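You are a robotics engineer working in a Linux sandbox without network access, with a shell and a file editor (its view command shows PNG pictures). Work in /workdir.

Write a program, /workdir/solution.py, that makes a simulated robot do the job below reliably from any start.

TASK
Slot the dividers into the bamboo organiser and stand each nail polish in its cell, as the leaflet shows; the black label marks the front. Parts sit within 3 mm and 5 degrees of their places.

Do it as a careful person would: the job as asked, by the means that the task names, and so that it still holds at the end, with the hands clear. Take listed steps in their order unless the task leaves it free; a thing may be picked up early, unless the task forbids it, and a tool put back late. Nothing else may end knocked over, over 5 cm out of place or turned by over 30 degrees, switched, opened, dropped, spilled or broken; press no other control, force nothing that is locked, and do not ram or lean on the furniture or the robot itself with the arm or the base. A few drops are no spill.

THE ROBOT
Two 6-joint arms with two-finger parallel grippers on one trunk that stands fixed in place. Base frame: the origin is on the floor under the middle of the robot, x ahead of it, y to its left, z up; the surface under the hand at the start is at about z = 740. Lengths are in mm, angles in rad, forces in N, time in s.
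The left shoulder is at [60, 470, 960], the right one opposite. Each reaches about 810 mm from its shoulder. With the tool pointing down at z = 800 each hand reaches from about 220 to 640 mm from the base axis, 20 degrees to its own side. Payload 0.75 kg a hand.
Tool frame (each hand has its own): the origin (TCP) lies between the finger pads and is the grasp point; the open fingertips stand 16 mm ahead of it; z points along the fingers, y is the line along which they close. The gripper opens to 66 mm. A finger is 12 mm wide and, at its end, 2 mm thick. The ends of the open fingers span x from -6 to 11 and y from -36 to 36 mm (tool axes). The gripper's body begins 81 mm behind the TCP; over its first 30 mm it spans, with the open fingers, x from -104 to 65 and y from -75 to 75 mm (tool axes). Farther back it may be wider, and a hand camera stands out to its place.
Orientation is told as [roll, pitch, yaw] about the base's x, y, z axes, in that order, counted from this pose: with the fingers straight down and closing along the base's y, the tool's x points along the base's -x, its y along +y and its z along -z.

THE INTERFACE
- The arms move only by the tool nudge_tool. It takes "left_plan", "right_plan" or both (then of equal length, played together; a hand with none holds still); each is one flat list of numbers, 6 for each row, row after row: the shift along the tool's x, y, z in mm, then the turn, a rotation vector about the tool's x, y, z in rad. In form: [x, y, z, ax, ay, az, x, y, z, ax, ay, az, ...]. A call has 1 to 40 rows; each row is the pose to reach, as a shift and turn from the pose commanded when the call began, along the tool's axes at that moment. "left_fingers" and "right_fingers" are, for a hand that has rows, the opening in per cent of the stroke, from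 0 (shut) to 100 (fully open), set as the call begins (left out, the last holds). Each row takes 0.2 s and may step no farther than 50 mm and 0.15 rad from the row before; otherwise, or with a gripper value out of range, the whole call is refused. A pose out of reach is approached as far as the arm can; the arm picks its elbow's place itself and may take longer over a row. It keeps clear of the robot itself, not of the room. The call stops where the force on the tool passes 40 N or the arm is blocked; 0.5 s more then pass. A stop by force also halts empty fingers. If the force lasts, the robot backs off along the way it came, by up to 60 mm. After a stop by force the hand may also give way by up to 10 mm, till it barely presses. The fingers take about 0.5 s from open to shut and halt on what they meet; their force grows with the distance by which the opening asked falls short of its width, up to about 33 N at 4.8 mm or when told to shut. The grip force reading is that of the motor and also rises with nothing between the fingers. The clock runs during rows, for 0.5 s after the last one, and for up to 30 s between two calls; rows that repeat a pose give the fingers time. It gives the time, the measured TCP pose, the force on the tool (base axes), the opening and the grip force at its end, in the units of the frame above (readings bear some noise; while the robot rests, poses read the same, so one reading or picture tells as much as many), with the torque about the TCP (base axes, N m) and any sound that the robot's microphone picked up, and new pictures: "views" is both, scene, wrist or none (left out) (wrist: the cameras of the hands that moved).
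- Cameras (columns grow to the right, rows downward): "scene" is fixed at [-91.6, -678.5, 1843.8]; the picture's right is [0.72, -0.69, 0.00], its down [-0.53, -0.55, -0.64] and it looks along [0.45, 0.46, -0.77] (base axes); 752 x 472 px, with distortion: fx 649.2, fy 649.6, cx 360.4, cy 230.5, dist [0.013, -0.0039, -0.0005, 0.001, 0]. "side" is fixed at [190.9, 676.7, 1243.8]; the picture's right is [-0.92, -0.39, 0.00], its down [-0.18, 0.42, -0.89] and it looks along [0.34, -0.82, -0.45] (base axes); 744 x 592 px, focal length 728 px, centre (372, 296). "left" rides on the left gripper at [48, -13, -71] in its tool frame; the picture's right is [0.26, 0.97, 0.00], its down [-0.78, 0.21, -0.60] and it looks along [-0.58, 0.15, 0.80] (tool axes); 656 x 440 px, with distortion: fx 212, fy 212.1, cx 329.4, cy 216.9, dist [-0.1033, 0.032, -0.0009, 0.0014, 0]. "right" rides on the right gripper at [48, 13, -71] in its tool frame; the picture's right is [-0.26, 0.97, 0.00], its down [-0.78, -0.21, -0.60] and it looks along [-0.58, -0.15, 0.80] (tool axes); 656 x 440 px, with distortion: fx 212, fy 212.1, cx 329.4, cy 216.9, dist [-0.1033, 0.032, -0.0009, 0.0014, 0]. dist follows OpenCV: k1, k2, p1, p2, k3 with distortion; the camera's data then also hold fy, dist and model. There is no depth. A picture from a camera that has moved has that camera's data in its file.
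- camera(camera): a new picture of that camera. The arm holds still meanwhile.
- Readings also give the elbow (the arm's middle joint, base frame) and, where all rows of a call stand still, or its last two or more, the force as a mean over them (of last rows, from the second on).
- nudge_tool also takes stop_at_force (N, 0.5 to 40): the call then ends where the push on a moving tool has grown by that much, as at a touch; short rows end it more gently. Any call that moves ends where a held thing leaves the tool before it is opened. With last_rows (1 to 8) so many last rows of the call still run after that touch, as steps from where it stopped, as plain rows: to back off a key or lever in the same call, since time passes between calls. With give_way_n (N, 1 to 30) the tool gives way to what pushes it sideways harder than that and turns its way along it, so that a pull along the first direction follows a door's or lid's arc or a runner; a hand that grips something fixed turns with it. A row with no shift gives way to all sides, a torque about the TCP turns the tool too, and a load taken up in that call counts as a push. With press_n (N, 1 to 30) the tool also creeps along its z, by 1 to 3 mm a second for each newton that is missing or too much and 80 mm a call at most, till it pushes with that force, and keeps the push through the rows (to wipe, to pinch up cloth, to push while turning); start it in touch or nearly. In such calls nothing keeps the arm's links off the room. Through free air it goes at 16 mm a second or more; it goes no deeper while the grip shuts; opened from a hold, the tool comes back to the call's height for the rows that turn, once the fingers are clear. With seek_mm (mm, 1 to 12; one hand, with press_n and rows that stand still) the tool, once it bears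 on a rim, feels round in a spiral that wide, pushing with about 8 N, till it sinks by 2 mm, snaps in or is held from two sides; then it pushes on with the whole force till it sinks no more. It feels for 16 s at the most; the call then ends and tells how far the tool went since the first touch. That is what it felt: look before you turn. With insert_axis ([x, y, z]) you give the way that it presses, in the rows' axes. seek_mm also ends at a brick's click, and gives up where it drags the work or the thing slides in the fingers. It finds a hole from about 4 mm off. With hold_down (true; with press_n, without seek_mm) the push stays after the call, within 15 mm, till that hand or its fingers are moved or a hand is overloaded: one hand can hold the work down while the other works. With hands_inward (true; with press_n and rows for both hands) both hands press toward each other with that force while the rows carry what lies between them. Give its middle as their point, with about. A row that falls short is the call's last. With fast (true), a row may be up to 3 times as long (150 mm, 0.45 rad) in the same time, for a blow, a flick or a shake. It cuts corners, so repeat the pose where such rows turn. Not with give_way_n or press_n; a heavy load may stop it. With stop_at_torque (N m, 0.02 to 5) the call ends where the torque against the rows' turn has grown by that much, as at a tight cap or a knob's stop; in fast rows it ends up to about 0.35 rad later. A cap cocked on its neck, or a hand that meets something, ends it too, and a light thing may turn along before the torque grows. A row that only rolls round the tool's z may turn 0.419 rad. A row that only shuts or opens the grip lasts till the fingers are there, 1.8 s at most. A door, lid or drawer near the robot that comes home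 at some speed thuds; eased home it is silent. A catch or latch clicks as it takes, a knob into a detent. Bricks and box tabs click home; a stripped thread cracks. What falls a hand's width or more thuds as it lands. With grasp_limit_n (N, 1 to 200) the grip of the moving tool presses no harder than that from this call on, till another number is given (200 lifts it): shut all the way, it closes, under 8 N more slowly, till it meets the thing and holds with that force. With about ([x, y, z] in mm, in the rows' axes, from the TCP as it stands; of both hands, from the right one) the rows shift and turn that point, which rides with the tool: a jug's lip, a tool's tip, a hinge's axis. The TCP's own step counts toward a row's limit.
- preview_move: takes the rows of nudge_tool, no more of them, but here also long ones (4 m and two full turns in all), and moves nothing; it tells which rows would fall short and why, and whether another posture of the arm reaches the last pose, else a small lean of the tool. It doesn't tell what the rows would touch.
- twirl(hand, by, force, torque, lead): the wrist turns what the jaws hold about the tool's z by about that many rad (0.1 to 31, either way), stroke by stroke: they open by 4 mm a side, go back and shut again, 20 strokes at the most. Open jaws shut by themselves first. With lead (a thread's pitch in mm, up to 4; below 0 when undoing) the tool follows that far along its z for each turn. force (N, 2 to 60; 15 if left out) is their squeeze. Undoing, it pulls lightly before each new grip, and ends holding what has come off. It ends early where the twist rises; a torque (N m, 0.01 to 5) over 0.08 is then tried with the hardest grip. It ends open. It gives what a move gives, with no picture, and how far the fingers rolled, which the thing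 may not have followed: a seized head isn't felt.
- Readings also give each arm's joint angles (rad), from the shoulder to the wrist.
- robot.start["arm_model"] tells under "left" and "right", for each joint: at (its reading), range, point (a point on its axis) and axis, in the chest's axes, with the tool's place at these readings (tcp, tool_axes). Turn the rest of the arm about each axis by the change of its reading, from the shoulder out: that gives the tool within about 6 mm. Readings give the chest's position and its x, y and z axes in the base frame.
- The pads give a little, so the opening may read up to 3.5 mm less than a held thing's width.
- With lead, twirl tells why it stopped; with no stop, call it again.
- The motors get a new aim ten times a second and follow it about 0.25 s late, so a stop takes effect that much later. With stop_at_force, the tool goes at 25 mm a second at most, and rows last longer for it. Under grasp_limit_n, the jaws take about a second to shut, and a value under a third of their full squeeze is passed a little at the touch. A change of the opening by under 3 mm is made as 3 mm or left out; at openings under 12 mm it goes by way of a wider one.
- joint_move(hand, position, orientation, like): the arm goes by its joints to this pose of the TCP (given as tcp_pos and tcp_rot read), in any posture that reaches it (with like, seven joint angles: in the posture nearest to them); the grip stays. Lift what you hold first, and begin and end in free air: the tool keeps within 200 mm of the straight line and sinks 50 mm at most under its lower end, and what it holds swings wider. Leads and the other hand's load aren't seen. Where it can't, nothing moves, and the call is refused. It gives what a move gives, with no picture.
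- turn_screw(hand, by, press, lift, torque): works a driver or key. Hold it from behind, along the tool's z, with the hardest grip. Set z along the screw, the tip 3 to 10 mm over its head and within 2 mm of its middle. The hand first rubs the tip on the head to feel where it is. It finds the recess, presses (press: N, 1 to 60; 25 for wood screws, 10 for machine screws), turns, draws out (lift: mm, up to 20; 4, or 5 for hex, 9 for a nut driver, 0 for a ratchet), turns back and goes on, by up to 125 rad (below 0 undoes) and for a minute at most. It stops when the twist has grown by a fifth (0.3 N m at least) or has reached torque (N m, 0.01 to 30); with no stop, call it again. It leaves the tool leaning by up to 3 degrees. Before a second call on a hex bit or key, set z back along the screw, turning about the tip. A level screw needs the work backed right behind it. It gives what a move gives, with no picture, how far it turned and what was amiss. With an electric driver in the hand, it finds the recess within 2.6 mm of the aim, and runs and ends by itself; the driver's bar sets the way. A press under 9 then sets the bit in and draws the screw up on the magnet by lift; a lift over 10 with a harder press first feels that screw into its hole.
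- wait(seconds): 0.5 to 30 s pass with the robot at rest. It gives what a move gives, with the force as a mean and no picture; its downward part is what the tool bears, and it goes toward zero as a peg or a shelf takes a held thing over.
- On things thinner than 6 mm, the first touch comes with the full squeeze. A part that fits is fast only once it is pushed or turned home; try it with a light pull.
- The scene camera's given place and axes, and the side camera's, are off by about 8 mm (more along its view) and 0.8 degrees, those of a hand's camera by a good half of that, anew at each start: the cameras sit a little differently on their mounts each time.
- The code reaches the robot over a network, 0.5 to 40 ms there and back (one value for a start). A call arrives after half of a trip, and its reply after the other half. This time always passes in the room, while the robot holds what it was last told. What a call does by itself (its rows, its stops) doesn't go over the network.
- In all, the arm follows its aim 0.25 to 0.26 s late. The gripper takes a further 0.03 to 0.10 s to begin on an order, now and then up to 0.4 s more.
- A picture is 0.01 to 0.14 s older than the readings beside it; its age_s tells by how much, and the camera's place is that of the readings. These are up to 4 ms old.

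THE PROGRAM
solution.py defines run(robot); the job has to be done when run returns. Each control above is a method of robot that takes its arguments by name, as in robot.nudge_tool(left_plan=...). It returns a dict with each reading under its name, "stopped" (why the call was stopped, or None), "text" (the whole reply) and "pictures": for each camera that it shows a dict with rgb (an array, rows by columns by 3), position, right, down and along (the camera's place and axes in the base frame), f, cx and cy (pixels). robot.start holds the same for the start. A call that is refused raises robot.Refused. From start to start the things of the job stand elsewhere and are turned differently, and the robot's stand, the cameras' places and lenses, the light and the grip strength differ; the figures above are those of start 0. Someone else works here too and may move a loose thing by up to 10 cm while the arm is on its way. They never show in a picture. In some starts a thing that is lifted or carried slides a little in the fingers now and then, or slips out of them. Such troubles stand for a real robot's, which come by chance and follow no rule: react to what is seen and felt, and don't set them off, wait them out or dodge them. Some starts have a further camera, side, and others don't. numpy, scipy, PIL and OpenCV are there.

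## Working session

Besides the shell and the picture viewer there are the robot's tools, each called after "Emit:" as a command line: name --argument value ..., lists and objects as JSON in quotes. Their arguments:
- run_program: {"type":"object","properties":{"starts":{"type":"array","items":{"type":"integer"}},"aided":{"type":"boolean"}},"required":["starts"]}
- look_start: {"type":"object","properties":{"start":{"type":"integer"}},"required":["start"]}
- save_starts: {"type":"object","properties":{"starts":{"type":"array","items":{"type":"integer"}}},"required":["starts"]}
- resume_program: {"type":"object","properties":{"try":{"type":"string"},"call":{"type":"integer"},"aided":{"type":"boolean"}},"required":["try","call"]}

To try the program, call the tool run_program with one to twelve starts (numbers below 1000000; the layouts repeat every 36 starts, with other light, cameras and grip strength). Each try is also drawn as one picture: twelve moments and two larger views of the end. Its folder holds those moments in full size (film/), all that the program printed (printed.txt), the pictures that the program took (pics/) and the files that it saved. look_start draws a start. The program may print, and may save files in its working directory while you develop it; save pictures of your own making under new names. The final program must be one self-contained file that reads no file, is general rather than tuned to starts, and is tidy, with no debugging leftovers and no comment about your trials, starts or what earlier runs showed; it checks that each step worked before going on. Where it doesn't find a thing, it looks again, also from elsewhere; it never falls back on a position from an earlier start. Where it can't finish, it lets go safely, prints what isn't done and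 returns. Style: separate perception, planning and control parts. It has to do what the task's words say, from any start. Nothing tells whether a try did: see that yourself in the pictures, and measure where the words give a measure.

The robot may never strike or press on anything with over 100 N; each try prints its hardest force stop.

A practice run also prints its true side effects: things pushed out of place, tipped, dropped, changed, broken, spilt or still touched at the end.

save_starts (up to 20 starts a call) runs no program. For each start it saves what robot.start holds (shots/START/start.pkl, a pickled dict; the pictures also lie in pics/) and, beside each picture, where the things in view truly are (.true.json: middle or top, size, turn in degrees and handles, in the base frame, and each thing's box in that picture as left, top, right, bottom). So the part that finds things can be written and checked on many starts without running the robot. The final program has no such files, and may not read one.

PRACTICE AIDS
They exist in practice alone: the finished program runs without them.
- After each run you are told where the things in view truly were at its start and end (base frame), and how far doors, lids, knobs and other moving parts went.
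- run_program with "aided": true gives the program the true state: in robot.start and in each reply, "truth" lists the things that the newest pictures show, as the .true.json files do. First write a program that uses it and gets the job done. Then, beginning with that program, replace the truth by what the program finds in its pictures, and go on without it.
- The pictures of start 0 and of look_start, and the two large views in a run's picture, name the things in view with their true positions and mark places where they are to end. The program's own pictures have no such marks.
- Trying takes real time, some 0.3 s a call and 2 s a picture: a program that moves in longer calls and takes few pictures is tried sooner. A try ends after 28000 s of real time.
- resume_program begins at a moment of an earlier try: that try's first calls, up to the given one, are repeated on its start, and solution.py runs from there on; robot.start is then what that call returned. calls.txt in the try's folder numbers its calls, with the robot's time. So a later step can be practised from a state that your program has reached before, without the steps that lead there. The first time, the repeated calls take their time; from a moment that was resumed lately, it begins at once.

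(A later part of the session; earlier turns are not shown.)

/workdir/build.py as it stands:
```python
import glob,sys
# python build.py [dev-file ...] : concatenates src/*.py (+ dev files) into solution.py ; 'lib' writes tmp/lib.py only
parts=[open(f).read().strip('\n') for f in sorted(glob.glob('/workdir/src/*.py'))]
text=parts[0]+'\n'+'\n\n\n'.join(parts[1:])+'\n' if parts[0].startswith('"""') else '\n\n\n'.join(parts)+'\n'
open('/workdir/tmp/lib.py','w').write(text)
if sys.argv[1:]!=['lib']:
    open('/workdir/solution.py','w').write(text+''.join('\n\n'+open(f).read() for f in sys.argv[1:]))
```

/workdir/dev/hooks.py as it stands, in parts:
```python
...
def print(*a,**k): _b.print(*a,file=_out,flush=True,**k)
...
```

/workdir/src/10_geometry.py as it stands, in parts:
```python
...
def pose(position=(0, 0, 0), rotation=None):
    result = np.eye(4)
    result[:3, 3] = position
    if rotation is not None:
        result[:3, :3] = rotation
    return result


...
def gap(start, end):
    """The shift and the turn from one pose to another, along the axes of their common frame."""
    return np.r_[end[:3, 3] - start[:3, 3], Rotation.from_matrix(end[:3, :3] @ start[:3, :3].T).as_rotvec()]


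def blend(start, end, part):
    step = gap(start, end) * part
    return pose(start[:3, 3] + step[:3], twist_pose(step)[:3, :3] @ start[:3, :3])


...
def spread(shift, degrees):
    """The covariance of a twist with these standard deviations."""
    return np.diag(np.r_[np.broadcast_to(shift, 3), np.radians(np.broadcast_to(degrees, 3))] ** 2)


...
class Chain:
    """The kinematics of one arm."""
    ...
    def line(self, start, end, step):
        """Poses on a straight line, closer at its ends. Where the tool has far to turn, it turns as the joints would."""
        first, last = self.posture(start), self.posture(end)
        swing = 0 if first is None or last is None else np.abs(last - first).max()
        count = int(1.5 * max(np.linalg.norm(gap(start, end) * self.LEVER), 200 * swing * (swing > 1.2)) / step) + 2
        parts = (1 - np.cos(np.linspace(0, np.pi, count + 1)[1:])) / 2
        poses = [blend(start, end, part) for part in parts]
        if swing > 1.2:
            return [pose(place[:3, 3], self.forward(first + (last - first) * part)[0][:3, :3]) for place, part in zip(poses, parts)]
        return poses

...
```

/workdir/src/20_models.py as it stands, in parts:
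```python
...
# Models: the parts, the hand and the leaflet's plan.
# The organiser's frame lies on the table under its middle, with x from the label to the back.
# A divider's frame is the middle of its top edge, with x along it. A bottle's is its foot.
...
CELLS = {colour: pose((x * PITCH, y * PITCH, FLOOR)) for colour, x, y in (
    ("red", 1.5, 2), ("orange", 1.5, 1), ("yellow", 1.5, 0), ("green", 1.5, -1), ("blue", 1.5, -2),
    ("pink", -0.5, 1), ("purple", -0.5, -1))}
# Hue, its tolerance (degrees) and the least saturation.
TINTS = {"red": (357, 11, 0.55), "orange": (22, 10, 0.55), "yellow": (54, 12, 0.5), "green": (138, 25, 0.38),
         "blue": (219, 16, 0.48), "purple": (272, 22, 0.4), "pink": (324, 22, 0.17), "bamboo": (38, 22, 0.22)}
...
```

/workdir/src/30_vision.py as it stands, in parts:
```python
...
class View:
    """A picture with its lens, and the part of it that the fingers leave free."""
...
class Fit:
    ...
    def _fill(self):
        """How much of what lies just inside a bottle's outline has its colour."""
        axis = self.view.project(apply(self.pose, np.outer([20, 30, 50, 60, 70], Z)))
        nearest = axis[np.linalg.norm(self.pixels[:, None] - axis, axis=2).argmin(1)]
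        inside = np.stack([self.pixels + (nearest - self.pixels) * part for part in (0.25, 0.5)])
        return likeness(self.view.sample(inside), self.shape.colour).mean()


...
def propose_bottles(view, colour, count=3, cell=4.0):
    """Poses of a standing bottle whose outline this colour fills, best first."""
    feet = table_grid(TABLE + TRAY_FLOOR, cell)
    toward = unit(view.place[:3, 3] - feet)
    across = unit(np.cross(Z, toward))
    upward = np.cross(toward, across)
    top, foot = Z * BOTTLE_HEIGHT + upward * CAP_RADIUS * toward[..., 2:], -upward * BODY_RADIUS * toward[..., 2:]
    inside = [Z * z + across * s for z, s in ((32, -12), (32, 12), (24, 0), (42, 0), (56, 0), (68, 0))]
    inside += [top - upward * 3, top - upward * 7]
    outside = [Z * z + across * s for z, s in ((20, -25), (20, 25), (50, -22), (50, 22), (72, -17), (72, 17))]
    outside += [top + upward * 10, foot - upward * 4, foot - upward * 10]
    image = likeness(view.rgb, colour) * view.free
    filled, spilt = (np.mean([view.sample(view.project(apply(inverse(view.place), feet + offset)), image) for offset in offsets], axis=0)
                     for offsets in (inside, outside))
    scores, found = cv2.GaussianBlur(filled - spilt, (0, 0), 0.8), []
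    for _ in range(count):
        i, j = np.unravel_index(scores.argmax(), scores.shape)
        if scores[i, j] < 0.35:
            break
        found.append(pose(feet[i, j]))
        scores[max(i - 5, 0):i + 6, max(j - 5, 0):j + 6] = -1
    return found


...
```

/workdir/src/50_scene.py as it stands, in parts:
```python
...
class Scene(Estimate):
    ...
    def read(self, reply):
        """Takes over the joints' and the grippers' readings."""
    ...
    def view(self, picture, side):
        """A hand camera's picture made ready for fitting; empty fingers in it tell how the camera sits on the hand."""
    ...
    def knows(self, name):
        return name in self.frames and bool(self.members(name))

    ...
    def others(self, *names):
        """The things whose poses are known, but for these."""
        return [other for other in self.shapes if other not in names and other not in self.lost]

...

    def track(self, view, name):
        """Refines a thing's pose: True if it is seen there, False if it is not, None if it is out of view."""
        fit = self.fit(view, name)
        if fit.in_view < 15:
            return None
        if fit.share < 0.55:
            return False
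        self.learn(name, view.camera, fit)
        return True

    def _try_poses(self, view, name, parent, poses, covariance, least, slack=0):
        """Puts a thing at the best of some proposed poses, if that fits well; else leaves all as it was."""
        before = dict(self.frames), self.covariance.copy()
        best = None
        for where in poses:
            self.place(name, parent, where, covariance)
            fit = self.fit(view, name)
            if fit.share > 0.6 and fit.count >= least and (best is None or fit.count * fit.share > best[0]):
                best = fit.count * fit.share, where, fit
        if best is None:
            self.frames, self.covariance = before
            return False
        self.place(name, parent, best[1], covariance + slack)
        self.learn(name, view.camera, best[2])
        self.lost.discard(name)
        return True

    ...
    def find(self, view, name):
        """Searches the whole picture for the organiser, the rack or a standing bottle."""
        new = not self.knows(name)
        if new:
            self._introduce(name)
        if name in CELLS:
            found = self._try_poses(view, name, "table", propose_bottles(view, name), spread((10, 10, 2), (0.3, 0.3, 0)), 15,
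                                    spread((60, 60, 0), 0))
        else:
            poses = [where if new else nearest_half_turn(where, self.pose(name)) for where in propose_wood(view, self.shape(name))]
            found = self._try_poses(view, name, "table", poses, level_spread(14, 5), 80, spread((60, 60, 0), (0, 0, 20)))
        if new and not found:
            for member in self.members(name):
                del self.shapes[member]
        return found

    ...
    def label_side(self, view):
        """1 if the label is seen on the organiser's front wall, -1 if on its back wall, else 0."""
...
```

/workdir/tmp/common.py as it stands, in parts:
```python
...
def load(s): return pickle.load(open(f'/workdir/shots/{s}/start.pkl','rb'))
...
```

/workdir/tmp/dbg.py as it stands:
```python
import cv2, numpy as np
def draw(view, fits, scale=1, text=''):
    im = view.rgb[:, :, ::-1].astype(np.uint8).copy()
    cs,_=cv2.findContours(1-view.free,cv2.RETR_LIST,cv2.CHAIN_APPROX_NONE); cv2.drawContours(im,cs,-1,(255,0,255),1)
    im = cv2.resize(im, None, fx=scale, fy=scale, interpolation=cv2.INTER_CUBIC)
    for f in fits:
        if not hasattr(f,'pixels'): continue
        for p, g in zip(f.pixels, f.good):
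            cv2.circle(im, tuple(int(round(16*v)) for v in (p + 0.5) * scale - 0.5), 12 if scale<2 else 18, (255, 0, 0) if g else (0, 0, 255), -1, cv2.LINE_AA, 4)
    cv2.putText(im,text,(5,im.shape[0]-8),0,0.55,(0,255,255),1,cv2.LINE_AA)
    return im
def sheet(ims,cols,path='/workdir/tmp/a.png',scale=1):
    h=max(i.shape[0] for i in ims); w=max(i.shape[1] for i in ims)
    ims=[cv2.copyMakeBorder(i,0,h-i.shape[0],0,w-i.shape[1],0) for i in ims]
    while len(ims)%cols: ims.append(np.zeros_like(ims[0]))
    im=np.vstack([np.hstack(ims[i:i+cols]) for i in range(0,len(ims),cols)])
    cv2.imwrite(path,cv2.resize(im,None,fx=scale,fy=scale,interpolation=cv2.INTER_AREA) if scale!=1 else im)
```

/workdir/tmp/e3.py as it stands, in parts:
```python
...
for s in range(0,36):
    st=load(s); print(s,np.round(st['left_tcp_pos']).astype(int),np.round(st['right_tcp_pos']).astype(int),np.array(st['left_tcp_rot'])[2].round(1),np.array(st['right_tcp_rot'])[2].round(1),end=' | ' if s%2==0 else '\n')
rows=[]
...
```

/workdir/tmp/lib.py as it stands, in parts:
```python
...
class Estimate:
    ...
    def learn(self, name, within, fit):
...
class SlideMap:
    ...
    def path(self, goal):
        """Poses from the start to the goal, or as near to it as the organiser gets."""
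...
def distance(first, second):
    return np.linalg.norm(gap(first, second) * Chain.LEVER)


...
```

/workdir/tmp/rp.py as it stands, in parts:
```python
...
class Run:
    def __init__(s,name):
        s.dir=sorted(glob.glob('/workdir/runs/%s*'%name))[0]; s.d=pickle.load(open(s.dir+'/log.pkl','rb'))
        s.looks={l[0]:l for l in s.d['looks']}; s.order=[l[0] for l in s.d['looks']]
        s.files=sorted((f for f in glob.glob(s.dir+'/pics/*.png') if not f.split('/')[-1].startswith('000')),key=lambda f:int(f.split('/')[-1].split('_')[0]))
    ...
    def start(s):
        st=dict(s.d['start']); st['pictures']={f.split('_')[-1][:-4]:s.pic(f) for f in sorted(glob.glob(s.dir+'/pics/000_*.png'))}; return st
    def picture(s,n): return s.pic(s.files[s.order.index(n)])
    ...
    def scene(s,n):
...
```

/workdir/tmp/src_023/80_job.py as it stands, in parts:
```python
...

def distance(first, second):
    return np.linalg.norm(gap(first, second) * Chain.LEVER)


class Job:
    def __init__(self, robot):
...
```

```bash
cd /workdir && python - <<'E'
import re
p='src/20_models.py'; s=open(p).read()
a=s.index('TINTS = {'); b=s.index('\n\n',a)
s=s[:a]+'''TINTS = {"red": (2, 10, 0.5), "orange": (21, 9, 0.52), "yellow": (49, 10, 0.5), "green": (128, 28, 0.3),
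         "blue": (218, 18, 0.42), "purple": (273, 22, 0.3), "pink": (336, 14, 0.15), "bamboo": (38, 22, 0.22)}'''+s[b:]
open(p,'w').write(s)
p='src/50_scene.py'; s=open(p).read()
s=s.replace('''            found = self._try_poses(view, name, "table", propose_bottles(view, name), spread((10, 10, 2), (0.3, 0.3, 0)), 15,
                                    spread((60, 60, 0), 0))
''','''            taken = [self.pose(other) for other in self.others(name) if other in CELLS]
            poses = [where for where in propose_bottles(view, name) if all(distance(where, other, 0) > 28 for other in taken)]
            found = self._try_poses(view, name, "table", poses, spread((10, 10, 2), (0.3, 0.3, 0)), 15, spread((60, 60, 0), 0))
''')
open(p,'w').write(s)
p='src/10_geometry.py'; s=open(p).read()
s=s.replace('''def blend(''','''def distance(start, end, lever=200.0):
    """How far apart two poses are, a turn counting as the way it makes at the end of a lever."""
    return np.linalg.norm(gap(start, end) * np.repeat([1, lever], 3))


def blend(''',1)
s=s.replace("max(np.linalg.norm(gap(start, end) * self.LEVER), 200","max(distance(start, end), 200")
open(p,'w').write(s)
E
python build.py lib && cat > tmp/t19.py <<'E'
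# survey replay: find everything in the first lookout's pictures
from rp import *
import os,time
for d in sorted(glob.glob('/workdir/runs/02[1-9]*')):
    name=d.split('/')[-1]
    if len(sys.argv)>1 and not any(a in name for a in sys.argv[1:]): continue
    if not os.path.exists(d+'/log.pkl'): continue
    r=Run(name); n0,n1=r.order[:2]
    sc=Scene(r.start()); 
    rep=[l[2] for l in r.d['log'][:n0] if 'left_tcp_pos' in l[2]][-1]; sc.read(rep)
    T=None
    for l in r.d['log'][:n1+1]:
        if l[2].get('truth'): T=(T or [])+l[2]['truth']
    missing=['organiser','rack',*CELLS]; out=name; labels=[]
    for n in (n0,n1):
        side=r.looks[n][1]; v=sc.view(r.picture(n),side)
        for nm in ['organiser','rack',*CELLS]:
            if nm not in missing: sc.track(v,nm)
            elif (nm in CELLS)==(side=='right') or nm=='organiser':
                if sc.find(v,nm): missing.remove(nm)
        if sc.knows('organiser'): labels.append(sc.label_side(v))
    org=[t for t in T if 'organiser' in t['name']][0]['centre']
    B={'blue':(-76,-223),'orange':(-12,-223),'purple':(52,-223),'green':(116,-223),'yellow':(-76,-297),'pink':(-12,-297),'red':(52,-297)}
    errs=[np.linalg.norm(sc.pose(c,'organiser')[:2,3]*np.sign(sc.pose('organiser')[0,0])-B[c]) for c in CELLS if c not in missing] if sc.knows('organiser') else []
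    print(name,org,'missing',missing,'label',labels,np.sign(sc.pose('organiser')[0,0]),np.round(errs),flush=True)
E
cd tmp && time python t19.py
```

```text
Traceback (most recent call last):
  File "/workdir/tmp/t19.py", line 20, in <module>
    if sc.find(v,nm): missing.remove(nm)
       ~~~~~~~^^^^^^
  File "/workdir/tmp/lib.py", line 1032, in find
    poses = [where for where in propose_bottles(view, name) if all(distance(where, other, 0) > 28 for other in taken)]
                                                               ~~~^^^^^^^^^^^^^^^^^^^^^^^^^^^^^^^^^^^^^^^^^^^^^^^^^^^
  File "/workdir/tmp/lib.py", line 1032, in <genexpr>
    poses = [where for where in propose_bottles(view, name) if all(distance(where, other, 0) > 28 for other in taken)]
                                                                   ~~~~~~~~^^^^^^^^^^^^^^^^^
TypeError: distance() takes 2 positional arguments but 3 were given

real	0m3.837s
user	0m6.255s
sys	0m0.192s
```

```bash
cd /workdir && python - <<'E'
p='src/80_job.py'; s=open(p).read()
s=s.replace('''def distance(first, second):
    return np.linalg.norm(gap(first, second) * Chain.LEVER)


''','')
open(p,'w').write(s)
E
python build.py lib && cd tmp && time python t19.py
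```

```text
021_start0 [540.0, -140.0, 763.0] missing ['green'] label [0, 0] 1.0 [2. 1. 2. 1. 2. 2.]
021_start2 [590.0, 60.0, 763.0] missing [] label [0, 0] 1.0 [1. 1. 1. 1. 0. 1. 1.]
021_start26 [540.0, -140.0, 763.0] missing ['pink'] label [0, 0] 1.0 [ 3.  1.  2.  3.  1. 20.]
021_start5 [540.0, -90.0, 763.0] missing ['red', 'orange', 'yellow', 'green', 'blue', 'pink', 'purple'] label [0, 0] 1.0 []
021_start6 [540.0, -40.0, 763.0] missing [] label [0, 0] 1.0 [2. 1. 1. 2. 0. 2. 2.]
022_start36 [540.0, -140.0, 763.0] missing ['green'] label [0, 0] 1.0 [3. 1. 2. 1. 2. 2.]
022_start45 [540.0, -140.0, 763.0] missing ['purple'] label [0, 0] 1.0 [3. 1. 2. 3. 1. 2.]
022_start53 [540.0, -90.0, 763.0] missing ['red', 'yellow', 'blue', 'purple'] label [0, 0] 1.0 [325.   3.   3.]
022_start62 [540.0, -140.0, 763.0] missing [] label [0, 0] 1.0 [3. 2. 2. 3. 1. 2. 2.]
023_start43 [540.0, -40.0, 763.0] missing ['orange', 'green', 'purple'] label [0, 0] 1.0 [3. 2. 1. 2.]
023_start47 [540.0, 10.0, 763.0] missing ['purple'] label [0, 0] 1.0 [1. 0. 1. 1. 0. 1.]Traceback (most recent call last):
  File "/workdir/tmp/t19.py", line 22, in <module>
    org=[t for t in T if 'organiser' in t['name']][0]['centre']
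        ~~~~~~~~~~~~~~~~~~~~~~~~~~~~~~~~~~~~~~~~~~^^^
IndexError: list index out of range

real	0m46.289s
user	1m21.402s
sys	0m0.867s
```

```bash
cd /workdir && for r in 021_start5 022_start53 023_start43 021_start26; do head -12 runs/$r/dbg.txt | cut -c1-220; done; cat > tmp/t20.py <<'E'
from rp import *
ims=[]
for name in sys.argv[1:]:
    r=Run(name); n0,n1=r.order[:2]
    sc=Scene(r.start()); print(name,sc.casts)
    rep=[l[2] for l in r.d['log'][:n0] if 'left_tcp_pos' in l[2]][-1]; sc.read(rep)
    v=sc.view(r.picture(n1),'right'); ims.append(draw(v,[],1,name))
sheet(ims,2)
E
cd tmp && python t20.py 021_start5 022_start53 023_start43 021_start26
```

```text
[0] t=0 recover
[2] t=2 survey
[2] t=2 search ['organiser', 'rack', 'red', 'orange', 'yellow', 'green', 'blue', 'pink', 'purple']
   [4] left : orgr 0.98/334 s1.9 orgr 0.75/351 s2.0 orgr 0.76/349 s1.7 orgr 0.42/266 s3.0 orgr 0.37/420 s3.2 orgr 0.98/333 s1.2 rack 0.92/1063 s1.0 rack 0.92/1063  
   [5] right: orgr 1.00/381 s2.2 rack 0.95/245 s0.8 redd 0.83/46 s0.6 orae 0.88/52 s0.8 orae 0.00/34 s1.7 yelw 0.88/65 s0.6 yelw 0.26/69 s0.3 gren 0.85/41 s1.0 gre 
[5] t=8 slide
   [7] left : orgr 0.90/441 s1.4 
   [8] right: orgr 0.97/405 s1.9 
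   [10] left : orgr 0.78/475 s0.8 
   [11] right: orgr 0.92/309 s0.9 
   [18] left : orgr 0.93/486 s1.2 
   [19] right: orgr 0.81/397 s1.1 
[0] t=0 recover
[2] t=2 survey
[2] t=2 search ['organiser', 'rack', 'red', 'orange', 'yellow', 'green', 'blue', 'pink', 'purple']
   [4] left : orgr 0.98/329 s0.8 orgr 0.76/344 s0.6 orgr 0.98/329 s1.8 orgr 0.43/447 s1.9 orgr 0.42/447 s2.3 orgr 0.58/233 s1.2 rack 0.92/1055 s0.8 rack 0.86/953 s 
   [5] right: orgr 0.99/392 s1.1 rack 0.93/256 s1.0 redd 0.87/46 s0.6 redd 0.82/44 s1.6 orae 0.78/51 s1.0 yelw 0.91/64 s0.6 gren 0.76/41 s0.9 blue 0.87/60 s0.5 pin 
[5] t=5 slide
   [7] left : orgr 0.96/448 s0.6 
   [8] right: orgr 0.97/307 s2.2 
   [10] left : orgr 0.87/448 s1.1 
   [11] right: orgr 0.87/236 s1.3 
   [18] left : orgr 0.94/448 s1.6 
   [19] right: orgr 0.95/260 s1.2 
[0] t=0 recover
[2] t=2 survey
[2] t=2 search ['organiser', 'rack', 'red', 'orange', 'yellow', 'green', 'blue', 'pink', 'purple']
   [4] left : orgr 1.00/375 s1.3 orgr 0.67/384 s1.4 orgr 0.68/382 s1.3 orgr 1.00/375 s2.3 orgr 0.66/259 s1.8 orgr 0.47/489 s3.2 rack 0.93/1136 s1.1 rack 0.75/1137  
   [5] right: orgr 0.99/395 s1.3 rack 0.89/238 s0.6 redd 0.89/45 s0.6 orae 0.72/50 s0.8 yelw 0.57/59 s0.9 gren 0.78/40 s1.0 gren 0.80/40 s0.9 blue 0.72/58 s0.2 blu 
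   [7] left : orgr 0.99/205 s0.7 rack 0.93/1136 s1.3 redd 0.00/0 s-1.0 orae 0.00/0 s-1.0 gren 0.00/0 s-1.0 blue 0.00/0 s-1.0 pure 0.00/0 s-1.0 
   [8] right: orgr 0.97/236 s0.8 rack 0.00/0 s-1.0 redd 0.73/50 s1.1 orae 0.75/57 s0.5 yelw 0.66/65 s1.0 gren 0.76/46 s0.7 blue 0.81/72 s0.9 pink 0.58/57 s1.0 pink 
[8] t=12 slide
   [10] left : orgr 0.93/274 s0.9 
   [11] right: orgr 0.95/274 s1.1 
   [13] left : orgr 0.96/289 s1.1 
   [14] right: orgr 0.90/287 s1.2 
[0] t=0 recover
[2] t=2 survey
[2] t=2 search ['organiser', 'rack', 'red', 'orange', 'yellow', 'green', 'blue', 'pink', 'purple']
   [4] left : orgr 0.97/297 s0.6 orgr 0.91/303 s0.4 orgr 0.52/352 s2.3 orgr 0.90/304 s2.1 orgr 0.97/297 s1.7 orgr 0.41/382 s1.4 rack 0.72/1028 s1.8 rack 0.70/1006  
   [5] right: orgr 0.99/451 s1.5 rack 0.96/576 s1.0 redd 0.86/43 s0.6 redd 0.86/44 s1.5 orae 0.76/49 s1.0 yelw 0.81/58 s0.6 yelw 0.29/58 s0.5 gren 0.84/25 s1.1 blu 
[5] t=7 slide
   [7] left : orgr 0.95/446 s1.4 
   [8] right: orgr 0.87/305 s1.0 
   [10] left : orgr 0.88/381 s1.0 
   [11] right: orgr 0.87/297 s0.9 
   [18] left : orgr 0.86/374 s1.0 
   [19] right: orgr 0.90/328 s0.9 
021_start5 {'left': array([0.98, 1.  , 1.02]), 'right': array([0.98, 1.01, 1.01])}
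022_start53 {'left': array([0.96, 1.  , 1.05]), 'right': array([0.95, 1.  , 1.04])}
023_start43 {'left': array([0.94, 1.01, 1.06]), 'right': array([0.81, 1.03, 1.19])}
021_start26 {'left': array([1.  , 0.99, 1.  ]), 'right': array([0.94, 1.  , 1.06])}
```

View /workdir/tmp/a.png

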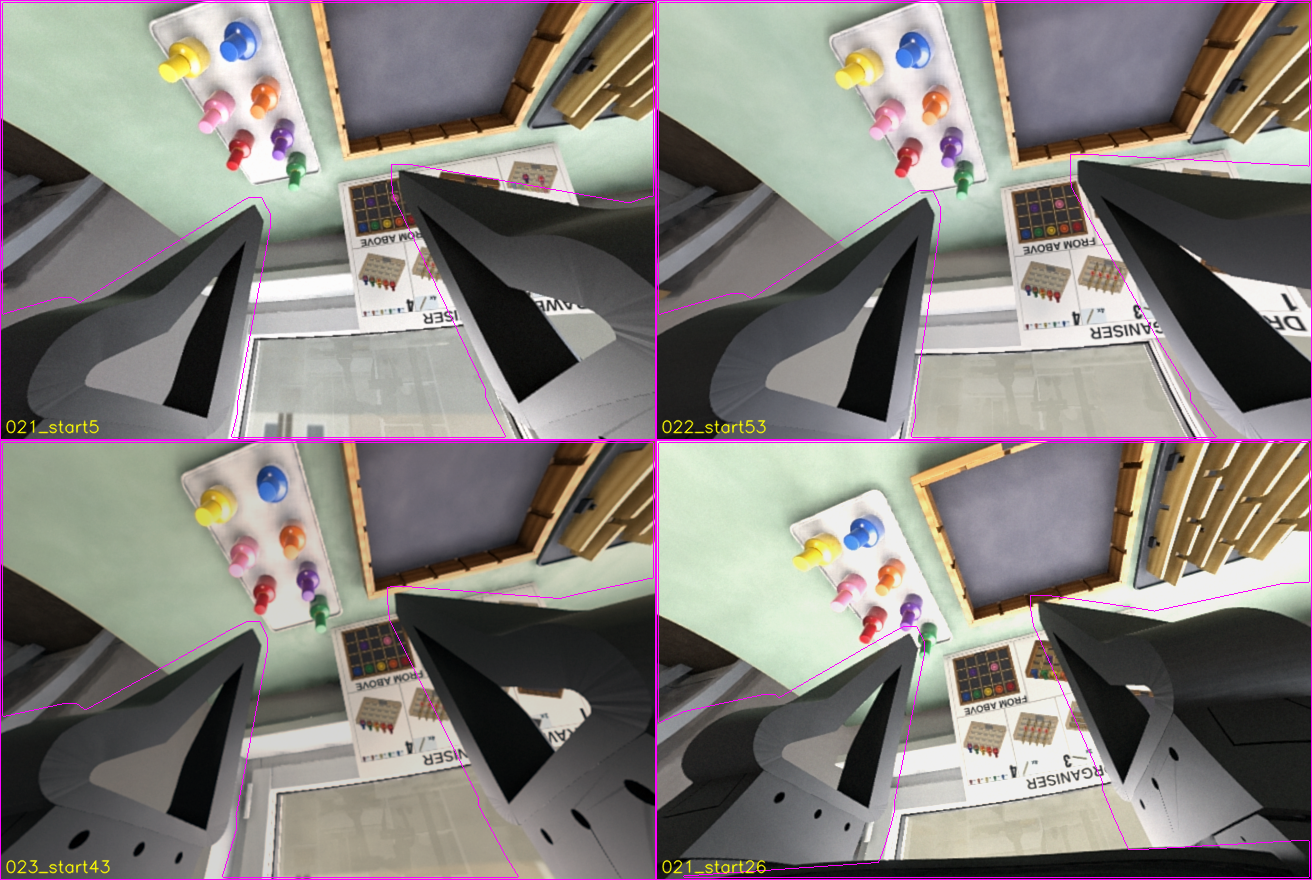

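```bash
cd /workdir && python - <<'E'
p='src/50_scene.py'; s=open(p).read()
s=s.replace('''    def track(self, view, name):''','''    def take_in(self, view, name, fit):
        self.learn(name, view.camera, fit)
        view.place = self.pose(view.camera)

    def track(self, view, name):''')
s=s.replace('''            return False
        self.learn(name, view.camera, fit)
        return True''','''            return False
        self.take_in(view, name, fit)
        return True''')
s=s.replace("        self.learn(name, view.camera, best[2])","        self.take_in(view, name, best[2])")
open(p,'w').write(s)
p='tmp/t19.py'; s=open(p).read()
s=s.replace("org=[t for t in T if 'organiser' in t['name']][0]['centre']","org=sc.pose('organiser')[:2,3].round()")
open(p,'w').write(s)
E
python build.py lib && cd tmp && time python t19.py
```

```text
021_start0 [ 537. -134.] missing ['green'] label [0, 0] 1.0 [2. 1. 2. 1. 2. 2.]
021_start2 [590.  59.] missing ['yellow'] label [0, 0] 1.0 [1. 1. 1. 0. 1. 1.]
021_start26 [ 541. -137.] missing ['pink'] label [0, 0] 1.0 [4. 1. 2. 3. 1. 2.]
021_start5 [547. -94.] missing [] label [0, 0] 1.0 [4. 2. 3. 4. 2. 3. 3.]
021_start6 [543. -40.] missing ['pink'] label [0, 0] 1.0 [2. 1. 1. 3. 0. 2.]
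022_start36 [ 537. -133.] missing ['green', 'pink'] label [0, 0] 1.0 [3. 1. 2. 1. 2.]
022_start45 [ 537. -135.] missing [] label [0, 0] 1.0 [3. 1. 2. 3. 1. 2. 2.]
022_start53 [540. -96.] missing [] label [0, 0] 1.0 [4. 1. 3. 3. 1. 3. 2.]
022_start62 [ 540. -137.] missing [] label [0, 0] 1.0 [3. 2. 2. 3. 1. 2. 2.]
023_start43 [547. -40.] missing [] label [0, 0] 1.0 [3. 1. 2. 3. 1. 2. 2.]
023_start47 [539.  11.] missing [] label [0, 0] 1.0 [1. 0. 1. 1. 0. 1. 1.]
023_start49 [585. -51.] missing ['orange', 'yellow', 'green', 'blue', 'pink'] label [0, 0] 1.0 [1. 0.]
023_start51 [593.  13.] missing ['pink'] label [0, 0] 1.0 [3. 1. 2. 4. 1. 2.]
023_start66 [538.  60.] missing ['pink'] label [0, 0] 1.0 [1. 0. 1. 2. 0. 1.]
real	0m52.306s
user	1m33.873s
sys	0m0.683s
```

```bash
cd /workdir && cat > tmp/t21.py <<'E'
from rp import *
B={'blue':(-76,-223),'orange':(-12,-223),'purple':(52,-223),'green':(116,-223),'yellow':(-76,-297),'pink':(-12,-297),'red':(52,-297)}
ims=[]
for name in sys.argv[1:]:
    r=Run(name); n0,n1=r.order[:2]
    sc=Scene(r.start())
    rep=[l[2] for l in r.d['log'][:n0] if 'left_tcp_pos' in l[2]][-1]; sc.read(rep)
    v=sc.view(r.picture(n0),'left'); sc.find(v,'organiser'); sc.find(v,'rack')
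    v=sc.view(r.picture(n1),'right'); sc.track(v,'organiser'); sc.track(v,'rack')
    fits=[]
    _f=Scene.fit
    def f2(s,view,nm):
        f=_f(s,view,nm); fits.append(f)
        print('   ',nm,'at',(s.pose(nm,'organiser')[:2,3]-B[nm]).round(),'good %.2f share %.2f n %d fill %.2f'%(f.good.mean() if hasattr(f,'good') else 0,f.share,f.count,f._fill() if hasattr(f,'good') else 0)); return f
    Scene.fit=f2
    print(name,sc.casts['right'])
    for c in CELLS: 
        if not sc.find(v,c): print('  MISSING',c)
    Scene.fit=_f
    ims.append(draw(v,fits,2,name)[:520,200:900])
sheet(ims,2)
E
cd tmp && python t21.py 021_start0 023_start49 021_start6 021_start2
```

```text
021_start0 [0.98 1.   1.01]
    red at [-6.  7.] good 0.87 share 0.87 n 40 fill 0.75
    red at [  2. -17.] good 0.96 share 0.96 n 44 fill 0.76
    red at [-26.  31.] good 0.32 share 0.32 n 15 fill 0.37
    orange at [-10.   9.] good 0.78 share 0.78 n 39 fill 0.39
    orange at [273. 102.] good 0.73 share 0.70 n 24 fill 0.29
    yellow at [-10.  22.] good 0.80 share 0.80 n 49 fill 0.43
    yellow at [-6. -2.] good 0.80 share 0.80 n 49 fill 0.41
  MISSING green
    blue at [-2.  0.] good 0.81 share 0.81 n 48 fill 0.76
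    pink at [-9. 19.] good 0.65 share 0.65 n 34 fill 0.32
    purple at [-5.  5.] good 0.85 share 0.85 n 34 fill 0.79
023_start49 [1.01 1.01 0.97]
    red at [-16.   7.] good 0.64 share 0.64 n 27 fill 0.45
    red at [ 8. -5.] good 0.71 share 0.71 n 30 fill 0.41
    orange at [-12.   2.] good 0.26 share 0.26 n 13 fill 0.48
  MISSING orange
  MISSING yellow
    green at [-16.   1.] good 0.53 share 0.53 n 21 fill 0.39
    green at [ 8. -3.] good 0.49 share 0.49 n 19 fill 0.36
  MISSING green
    blue at [-12.   2.] good 0.33 share 0.33 n 18 fill 0.65
  MISSING blue
    pink at [-24.  12.] good 0.34 share 0.34 n 16 fill 0.33
  MISSING pink
    purple at [-12.   2.] good 0.70 share 0.70 n 31 fill 0.49
021_start6 [0.96 1.   1.03]
    red at [-7.  6.] good 0.82 share 0.82 n 37 fill 0.69
    orange at [-11.   3.] good 0.71 share 0.71 n 36 fill 0.51
    orange at [276. 149.] good 0.58 share 0.00 n 21 fill 0.00
    yellow at [-7. 13.] good 0.87 share 0.87 n 53 fill 0.39
    green at [-11.   0.] good 0.74 share 0.74 n 31 fill 0.59
    green at [13.  0.] good 0.77 share 0.77 n 33 fill 0.56
    blue at [ 1. -1.] good 0.75 share 0.75 n 46 fill 0.88
    pink at [-10.  13.] good 0.31 share 0.31 n 16 fill 0.44
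  MISSING pink
    purple at [-7.  4.] good 0.87 share 0.87 n 41 fill 0.76
021_start2 [0.96 1.   1.03]
    red at [-11.  -2.] good 0.77 share 0.77 n 33 fill 0.47
    orange at [-8. -5.] good 0.92 share 0.92 n 44 fill 0.49
    yellow at [-15.  -4.] good 0.29 share 0.29 n 15 fill 0.43
  MISSING yellow
    green at [-12.  -3.] good 0.96 share 0.96 n 22 fill 0.44
    blue at [-4. -2.] good 0.90 share 0.90 n 47 fill 0.76
    pink at [-10.  -7.] good 0.67 share 0.67 n 30 fill 0.46
    purple at [-8. -8.] good 0.96 share 0.96 n 24 fill 0.43
```

View /workdir/tmp/a.png

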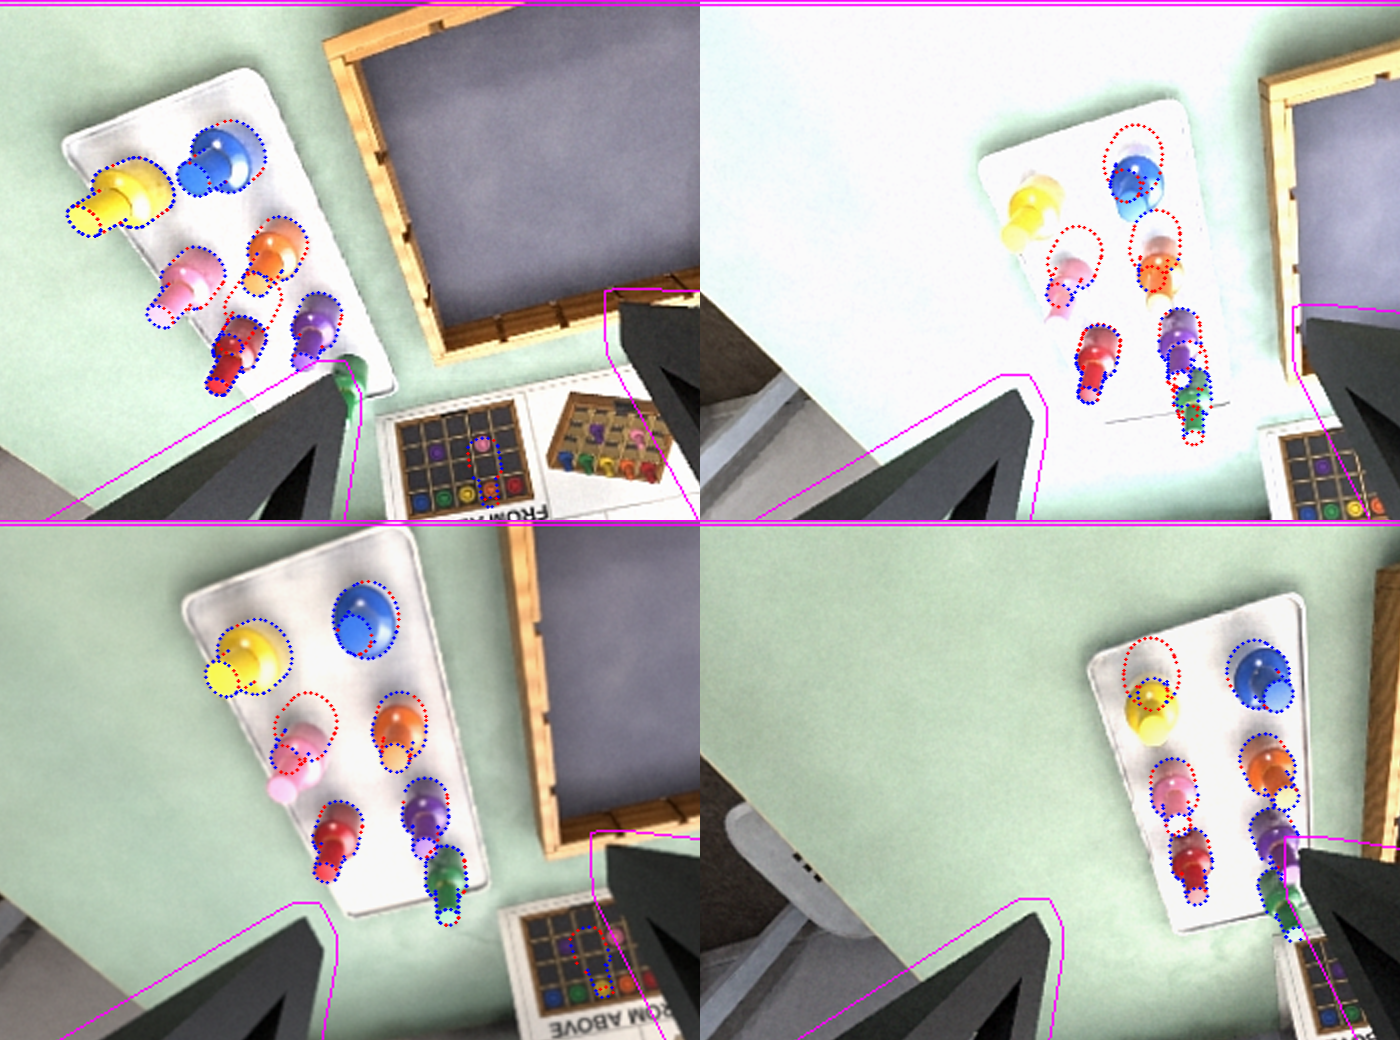

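```bash
cd /workdir && python - <<'E'
p='src/30_vision.py'; s=open(p).read()
s=s.replace('''    """Poses of a standing bottle whose outline this colour fills, best first."""''','''    """Poses of a standing bottle whose outline this colour fills, and some behind them, as glare may hide its cap."""''')
s=s.replace('''        found.append(pose(feet[i, j]))
''','''        found += [pose(feet[i, j] + np.cross(Z, across[i, j]) * behind) for behind in (0, 10, 20)]
''')
open(p,'w').write(s)
E
python build.py lib && cd tmp && python t19.py; cat > t22.py <<'E'
from rp import *
ims=[]
for name in sys.argv[1:]:
    r=Run(name)
    for n in (r.order[0],r.order[1],r.order[8],r.order[9]):
        sc,v=r.scene(n+0) if n>r.order[1] else (None,View(r.picture(n),'x'))
        ims.append(draw(v,[],1,'%s %d %s'%(name,n,'' if sc is None or not sc.knows('organiser') else sc.label_side(v))))
sheet(ims,2)
E
python t22.py 023_start47
```

```text
021_start0 [ 537. -134.] missing ['green'] label [0, 0] 1.0 [2. 1. 2. 1. 2. 2.]
021_start2 [590.  59.] missing [] label [0, 0] 1.0 [1. 1. 1. 1. 0. 1. 1.]
021_start26 [ 541. -137.] missing ['pink'] label [0, 0] 1.0 [2. 1. 2. 3. 1. 2.]
021_start5 [547. -94.] missing [] label [0, 0] 1.0 [4. 2. 3. 4. 2. 3. 3.]
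021_start6 [543. -41.] missing [] label [0, 0] 1.0 [2. 1. 1. 3. 0. 2. 2.]
022_start36 [ 537. -134.] missing ['green'] label [0, 0] 1.0 [3. 1. 2. 1. 2. 2.]
022_start45 [ 537. -135.] missing [] label [0, 0] 1.0 [3. 1. 2. 3. 1. 2. 2.]
022_start53 [541. -96.] missing [] label [0, 0] 1.0 [4. 2. 3. 3. 1. 3. 2.]
022_start62 [ 540. -137.] missing [] label [0, 0] 1.0 [3. 2. 2. 3. 1. 2. 2.]
023_start43 [547. -40.] missing [] label [0, 0] 1.0 [3. 1. 2. 3. 1. 2. 2.]
023_start47 [539.  11.] missing [] label [0, 0] 1.0 [1. 0. 1. 1. 0. 1. 1.]
023_start49 [585. -51.] missing ['orange', 'yellow', 'green', 'pink'] label [0, 0] 1.0 [1. 1. 1.]
023_start51 [593.  13.] missing [] label [0, 0] 1.0 [3. 1. 2. 4. 1. 2. 2.]
023_start66 [538.  60.] missing [] label [0, 0] 1.0 [1. 0. 1. 2. 0. 1. 1.]
```

View /workdir/tmp/a.png

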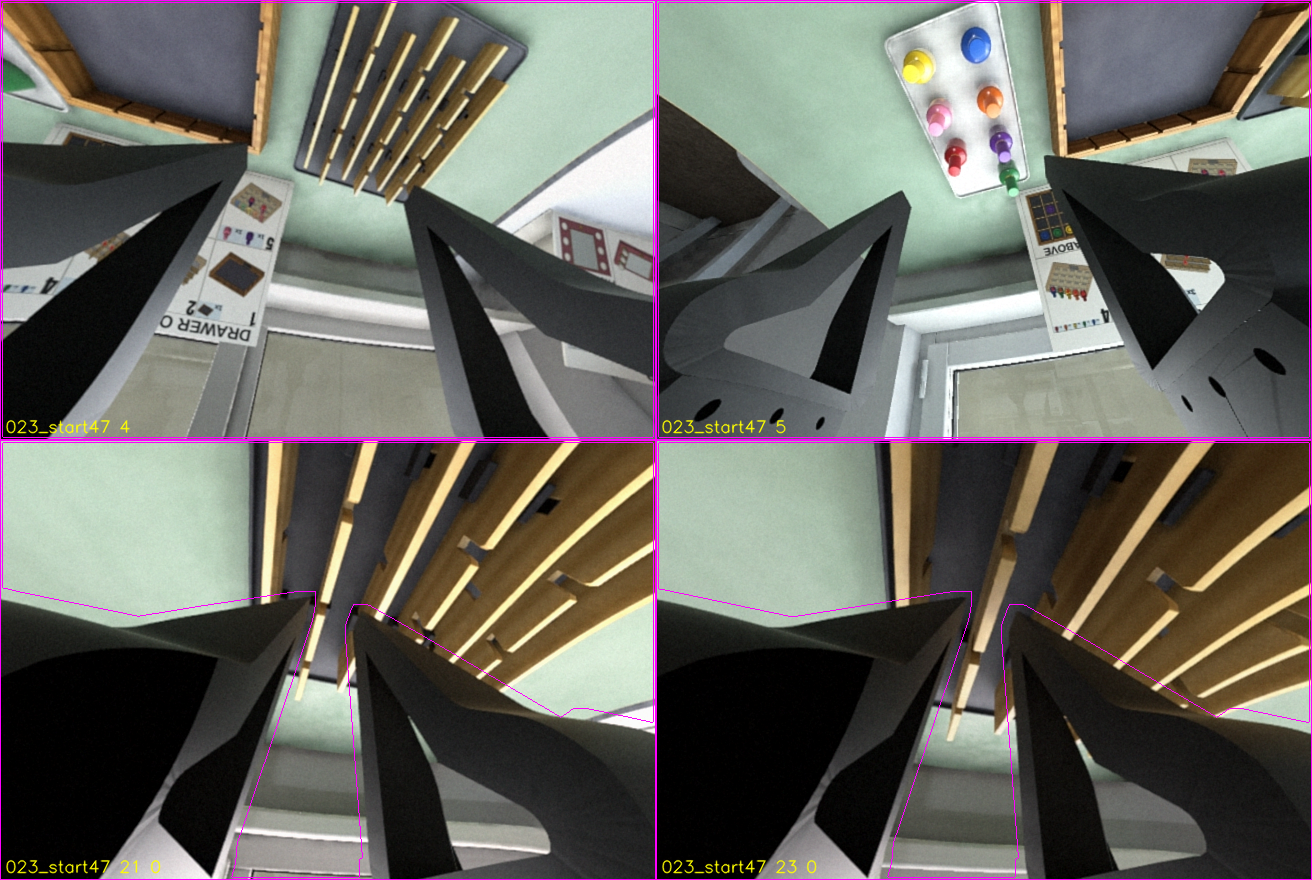

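```bash
cd /workdir && cat > tmp/t23.py <<'E'
from rp import *
ims=[]
for s in sys.argv[1:]:
    st=pickle.load(open('/workdir/shots/%s/start.pkl'%s,'rb'))
    for c in ('left','scene'):
        im=st['pictures'][c]['rgb'][:,:,::-1].copy()
        if c=='scene': im=cv2.resize(im[120:340,220:548],None,fx=2,fy=2,interpolation=cv2.INTER_CUBIC)
        ims.append(im)
sheet(ims,2)
E
cd tmp && python t23.py 0 2
```

```text
(no output)
```

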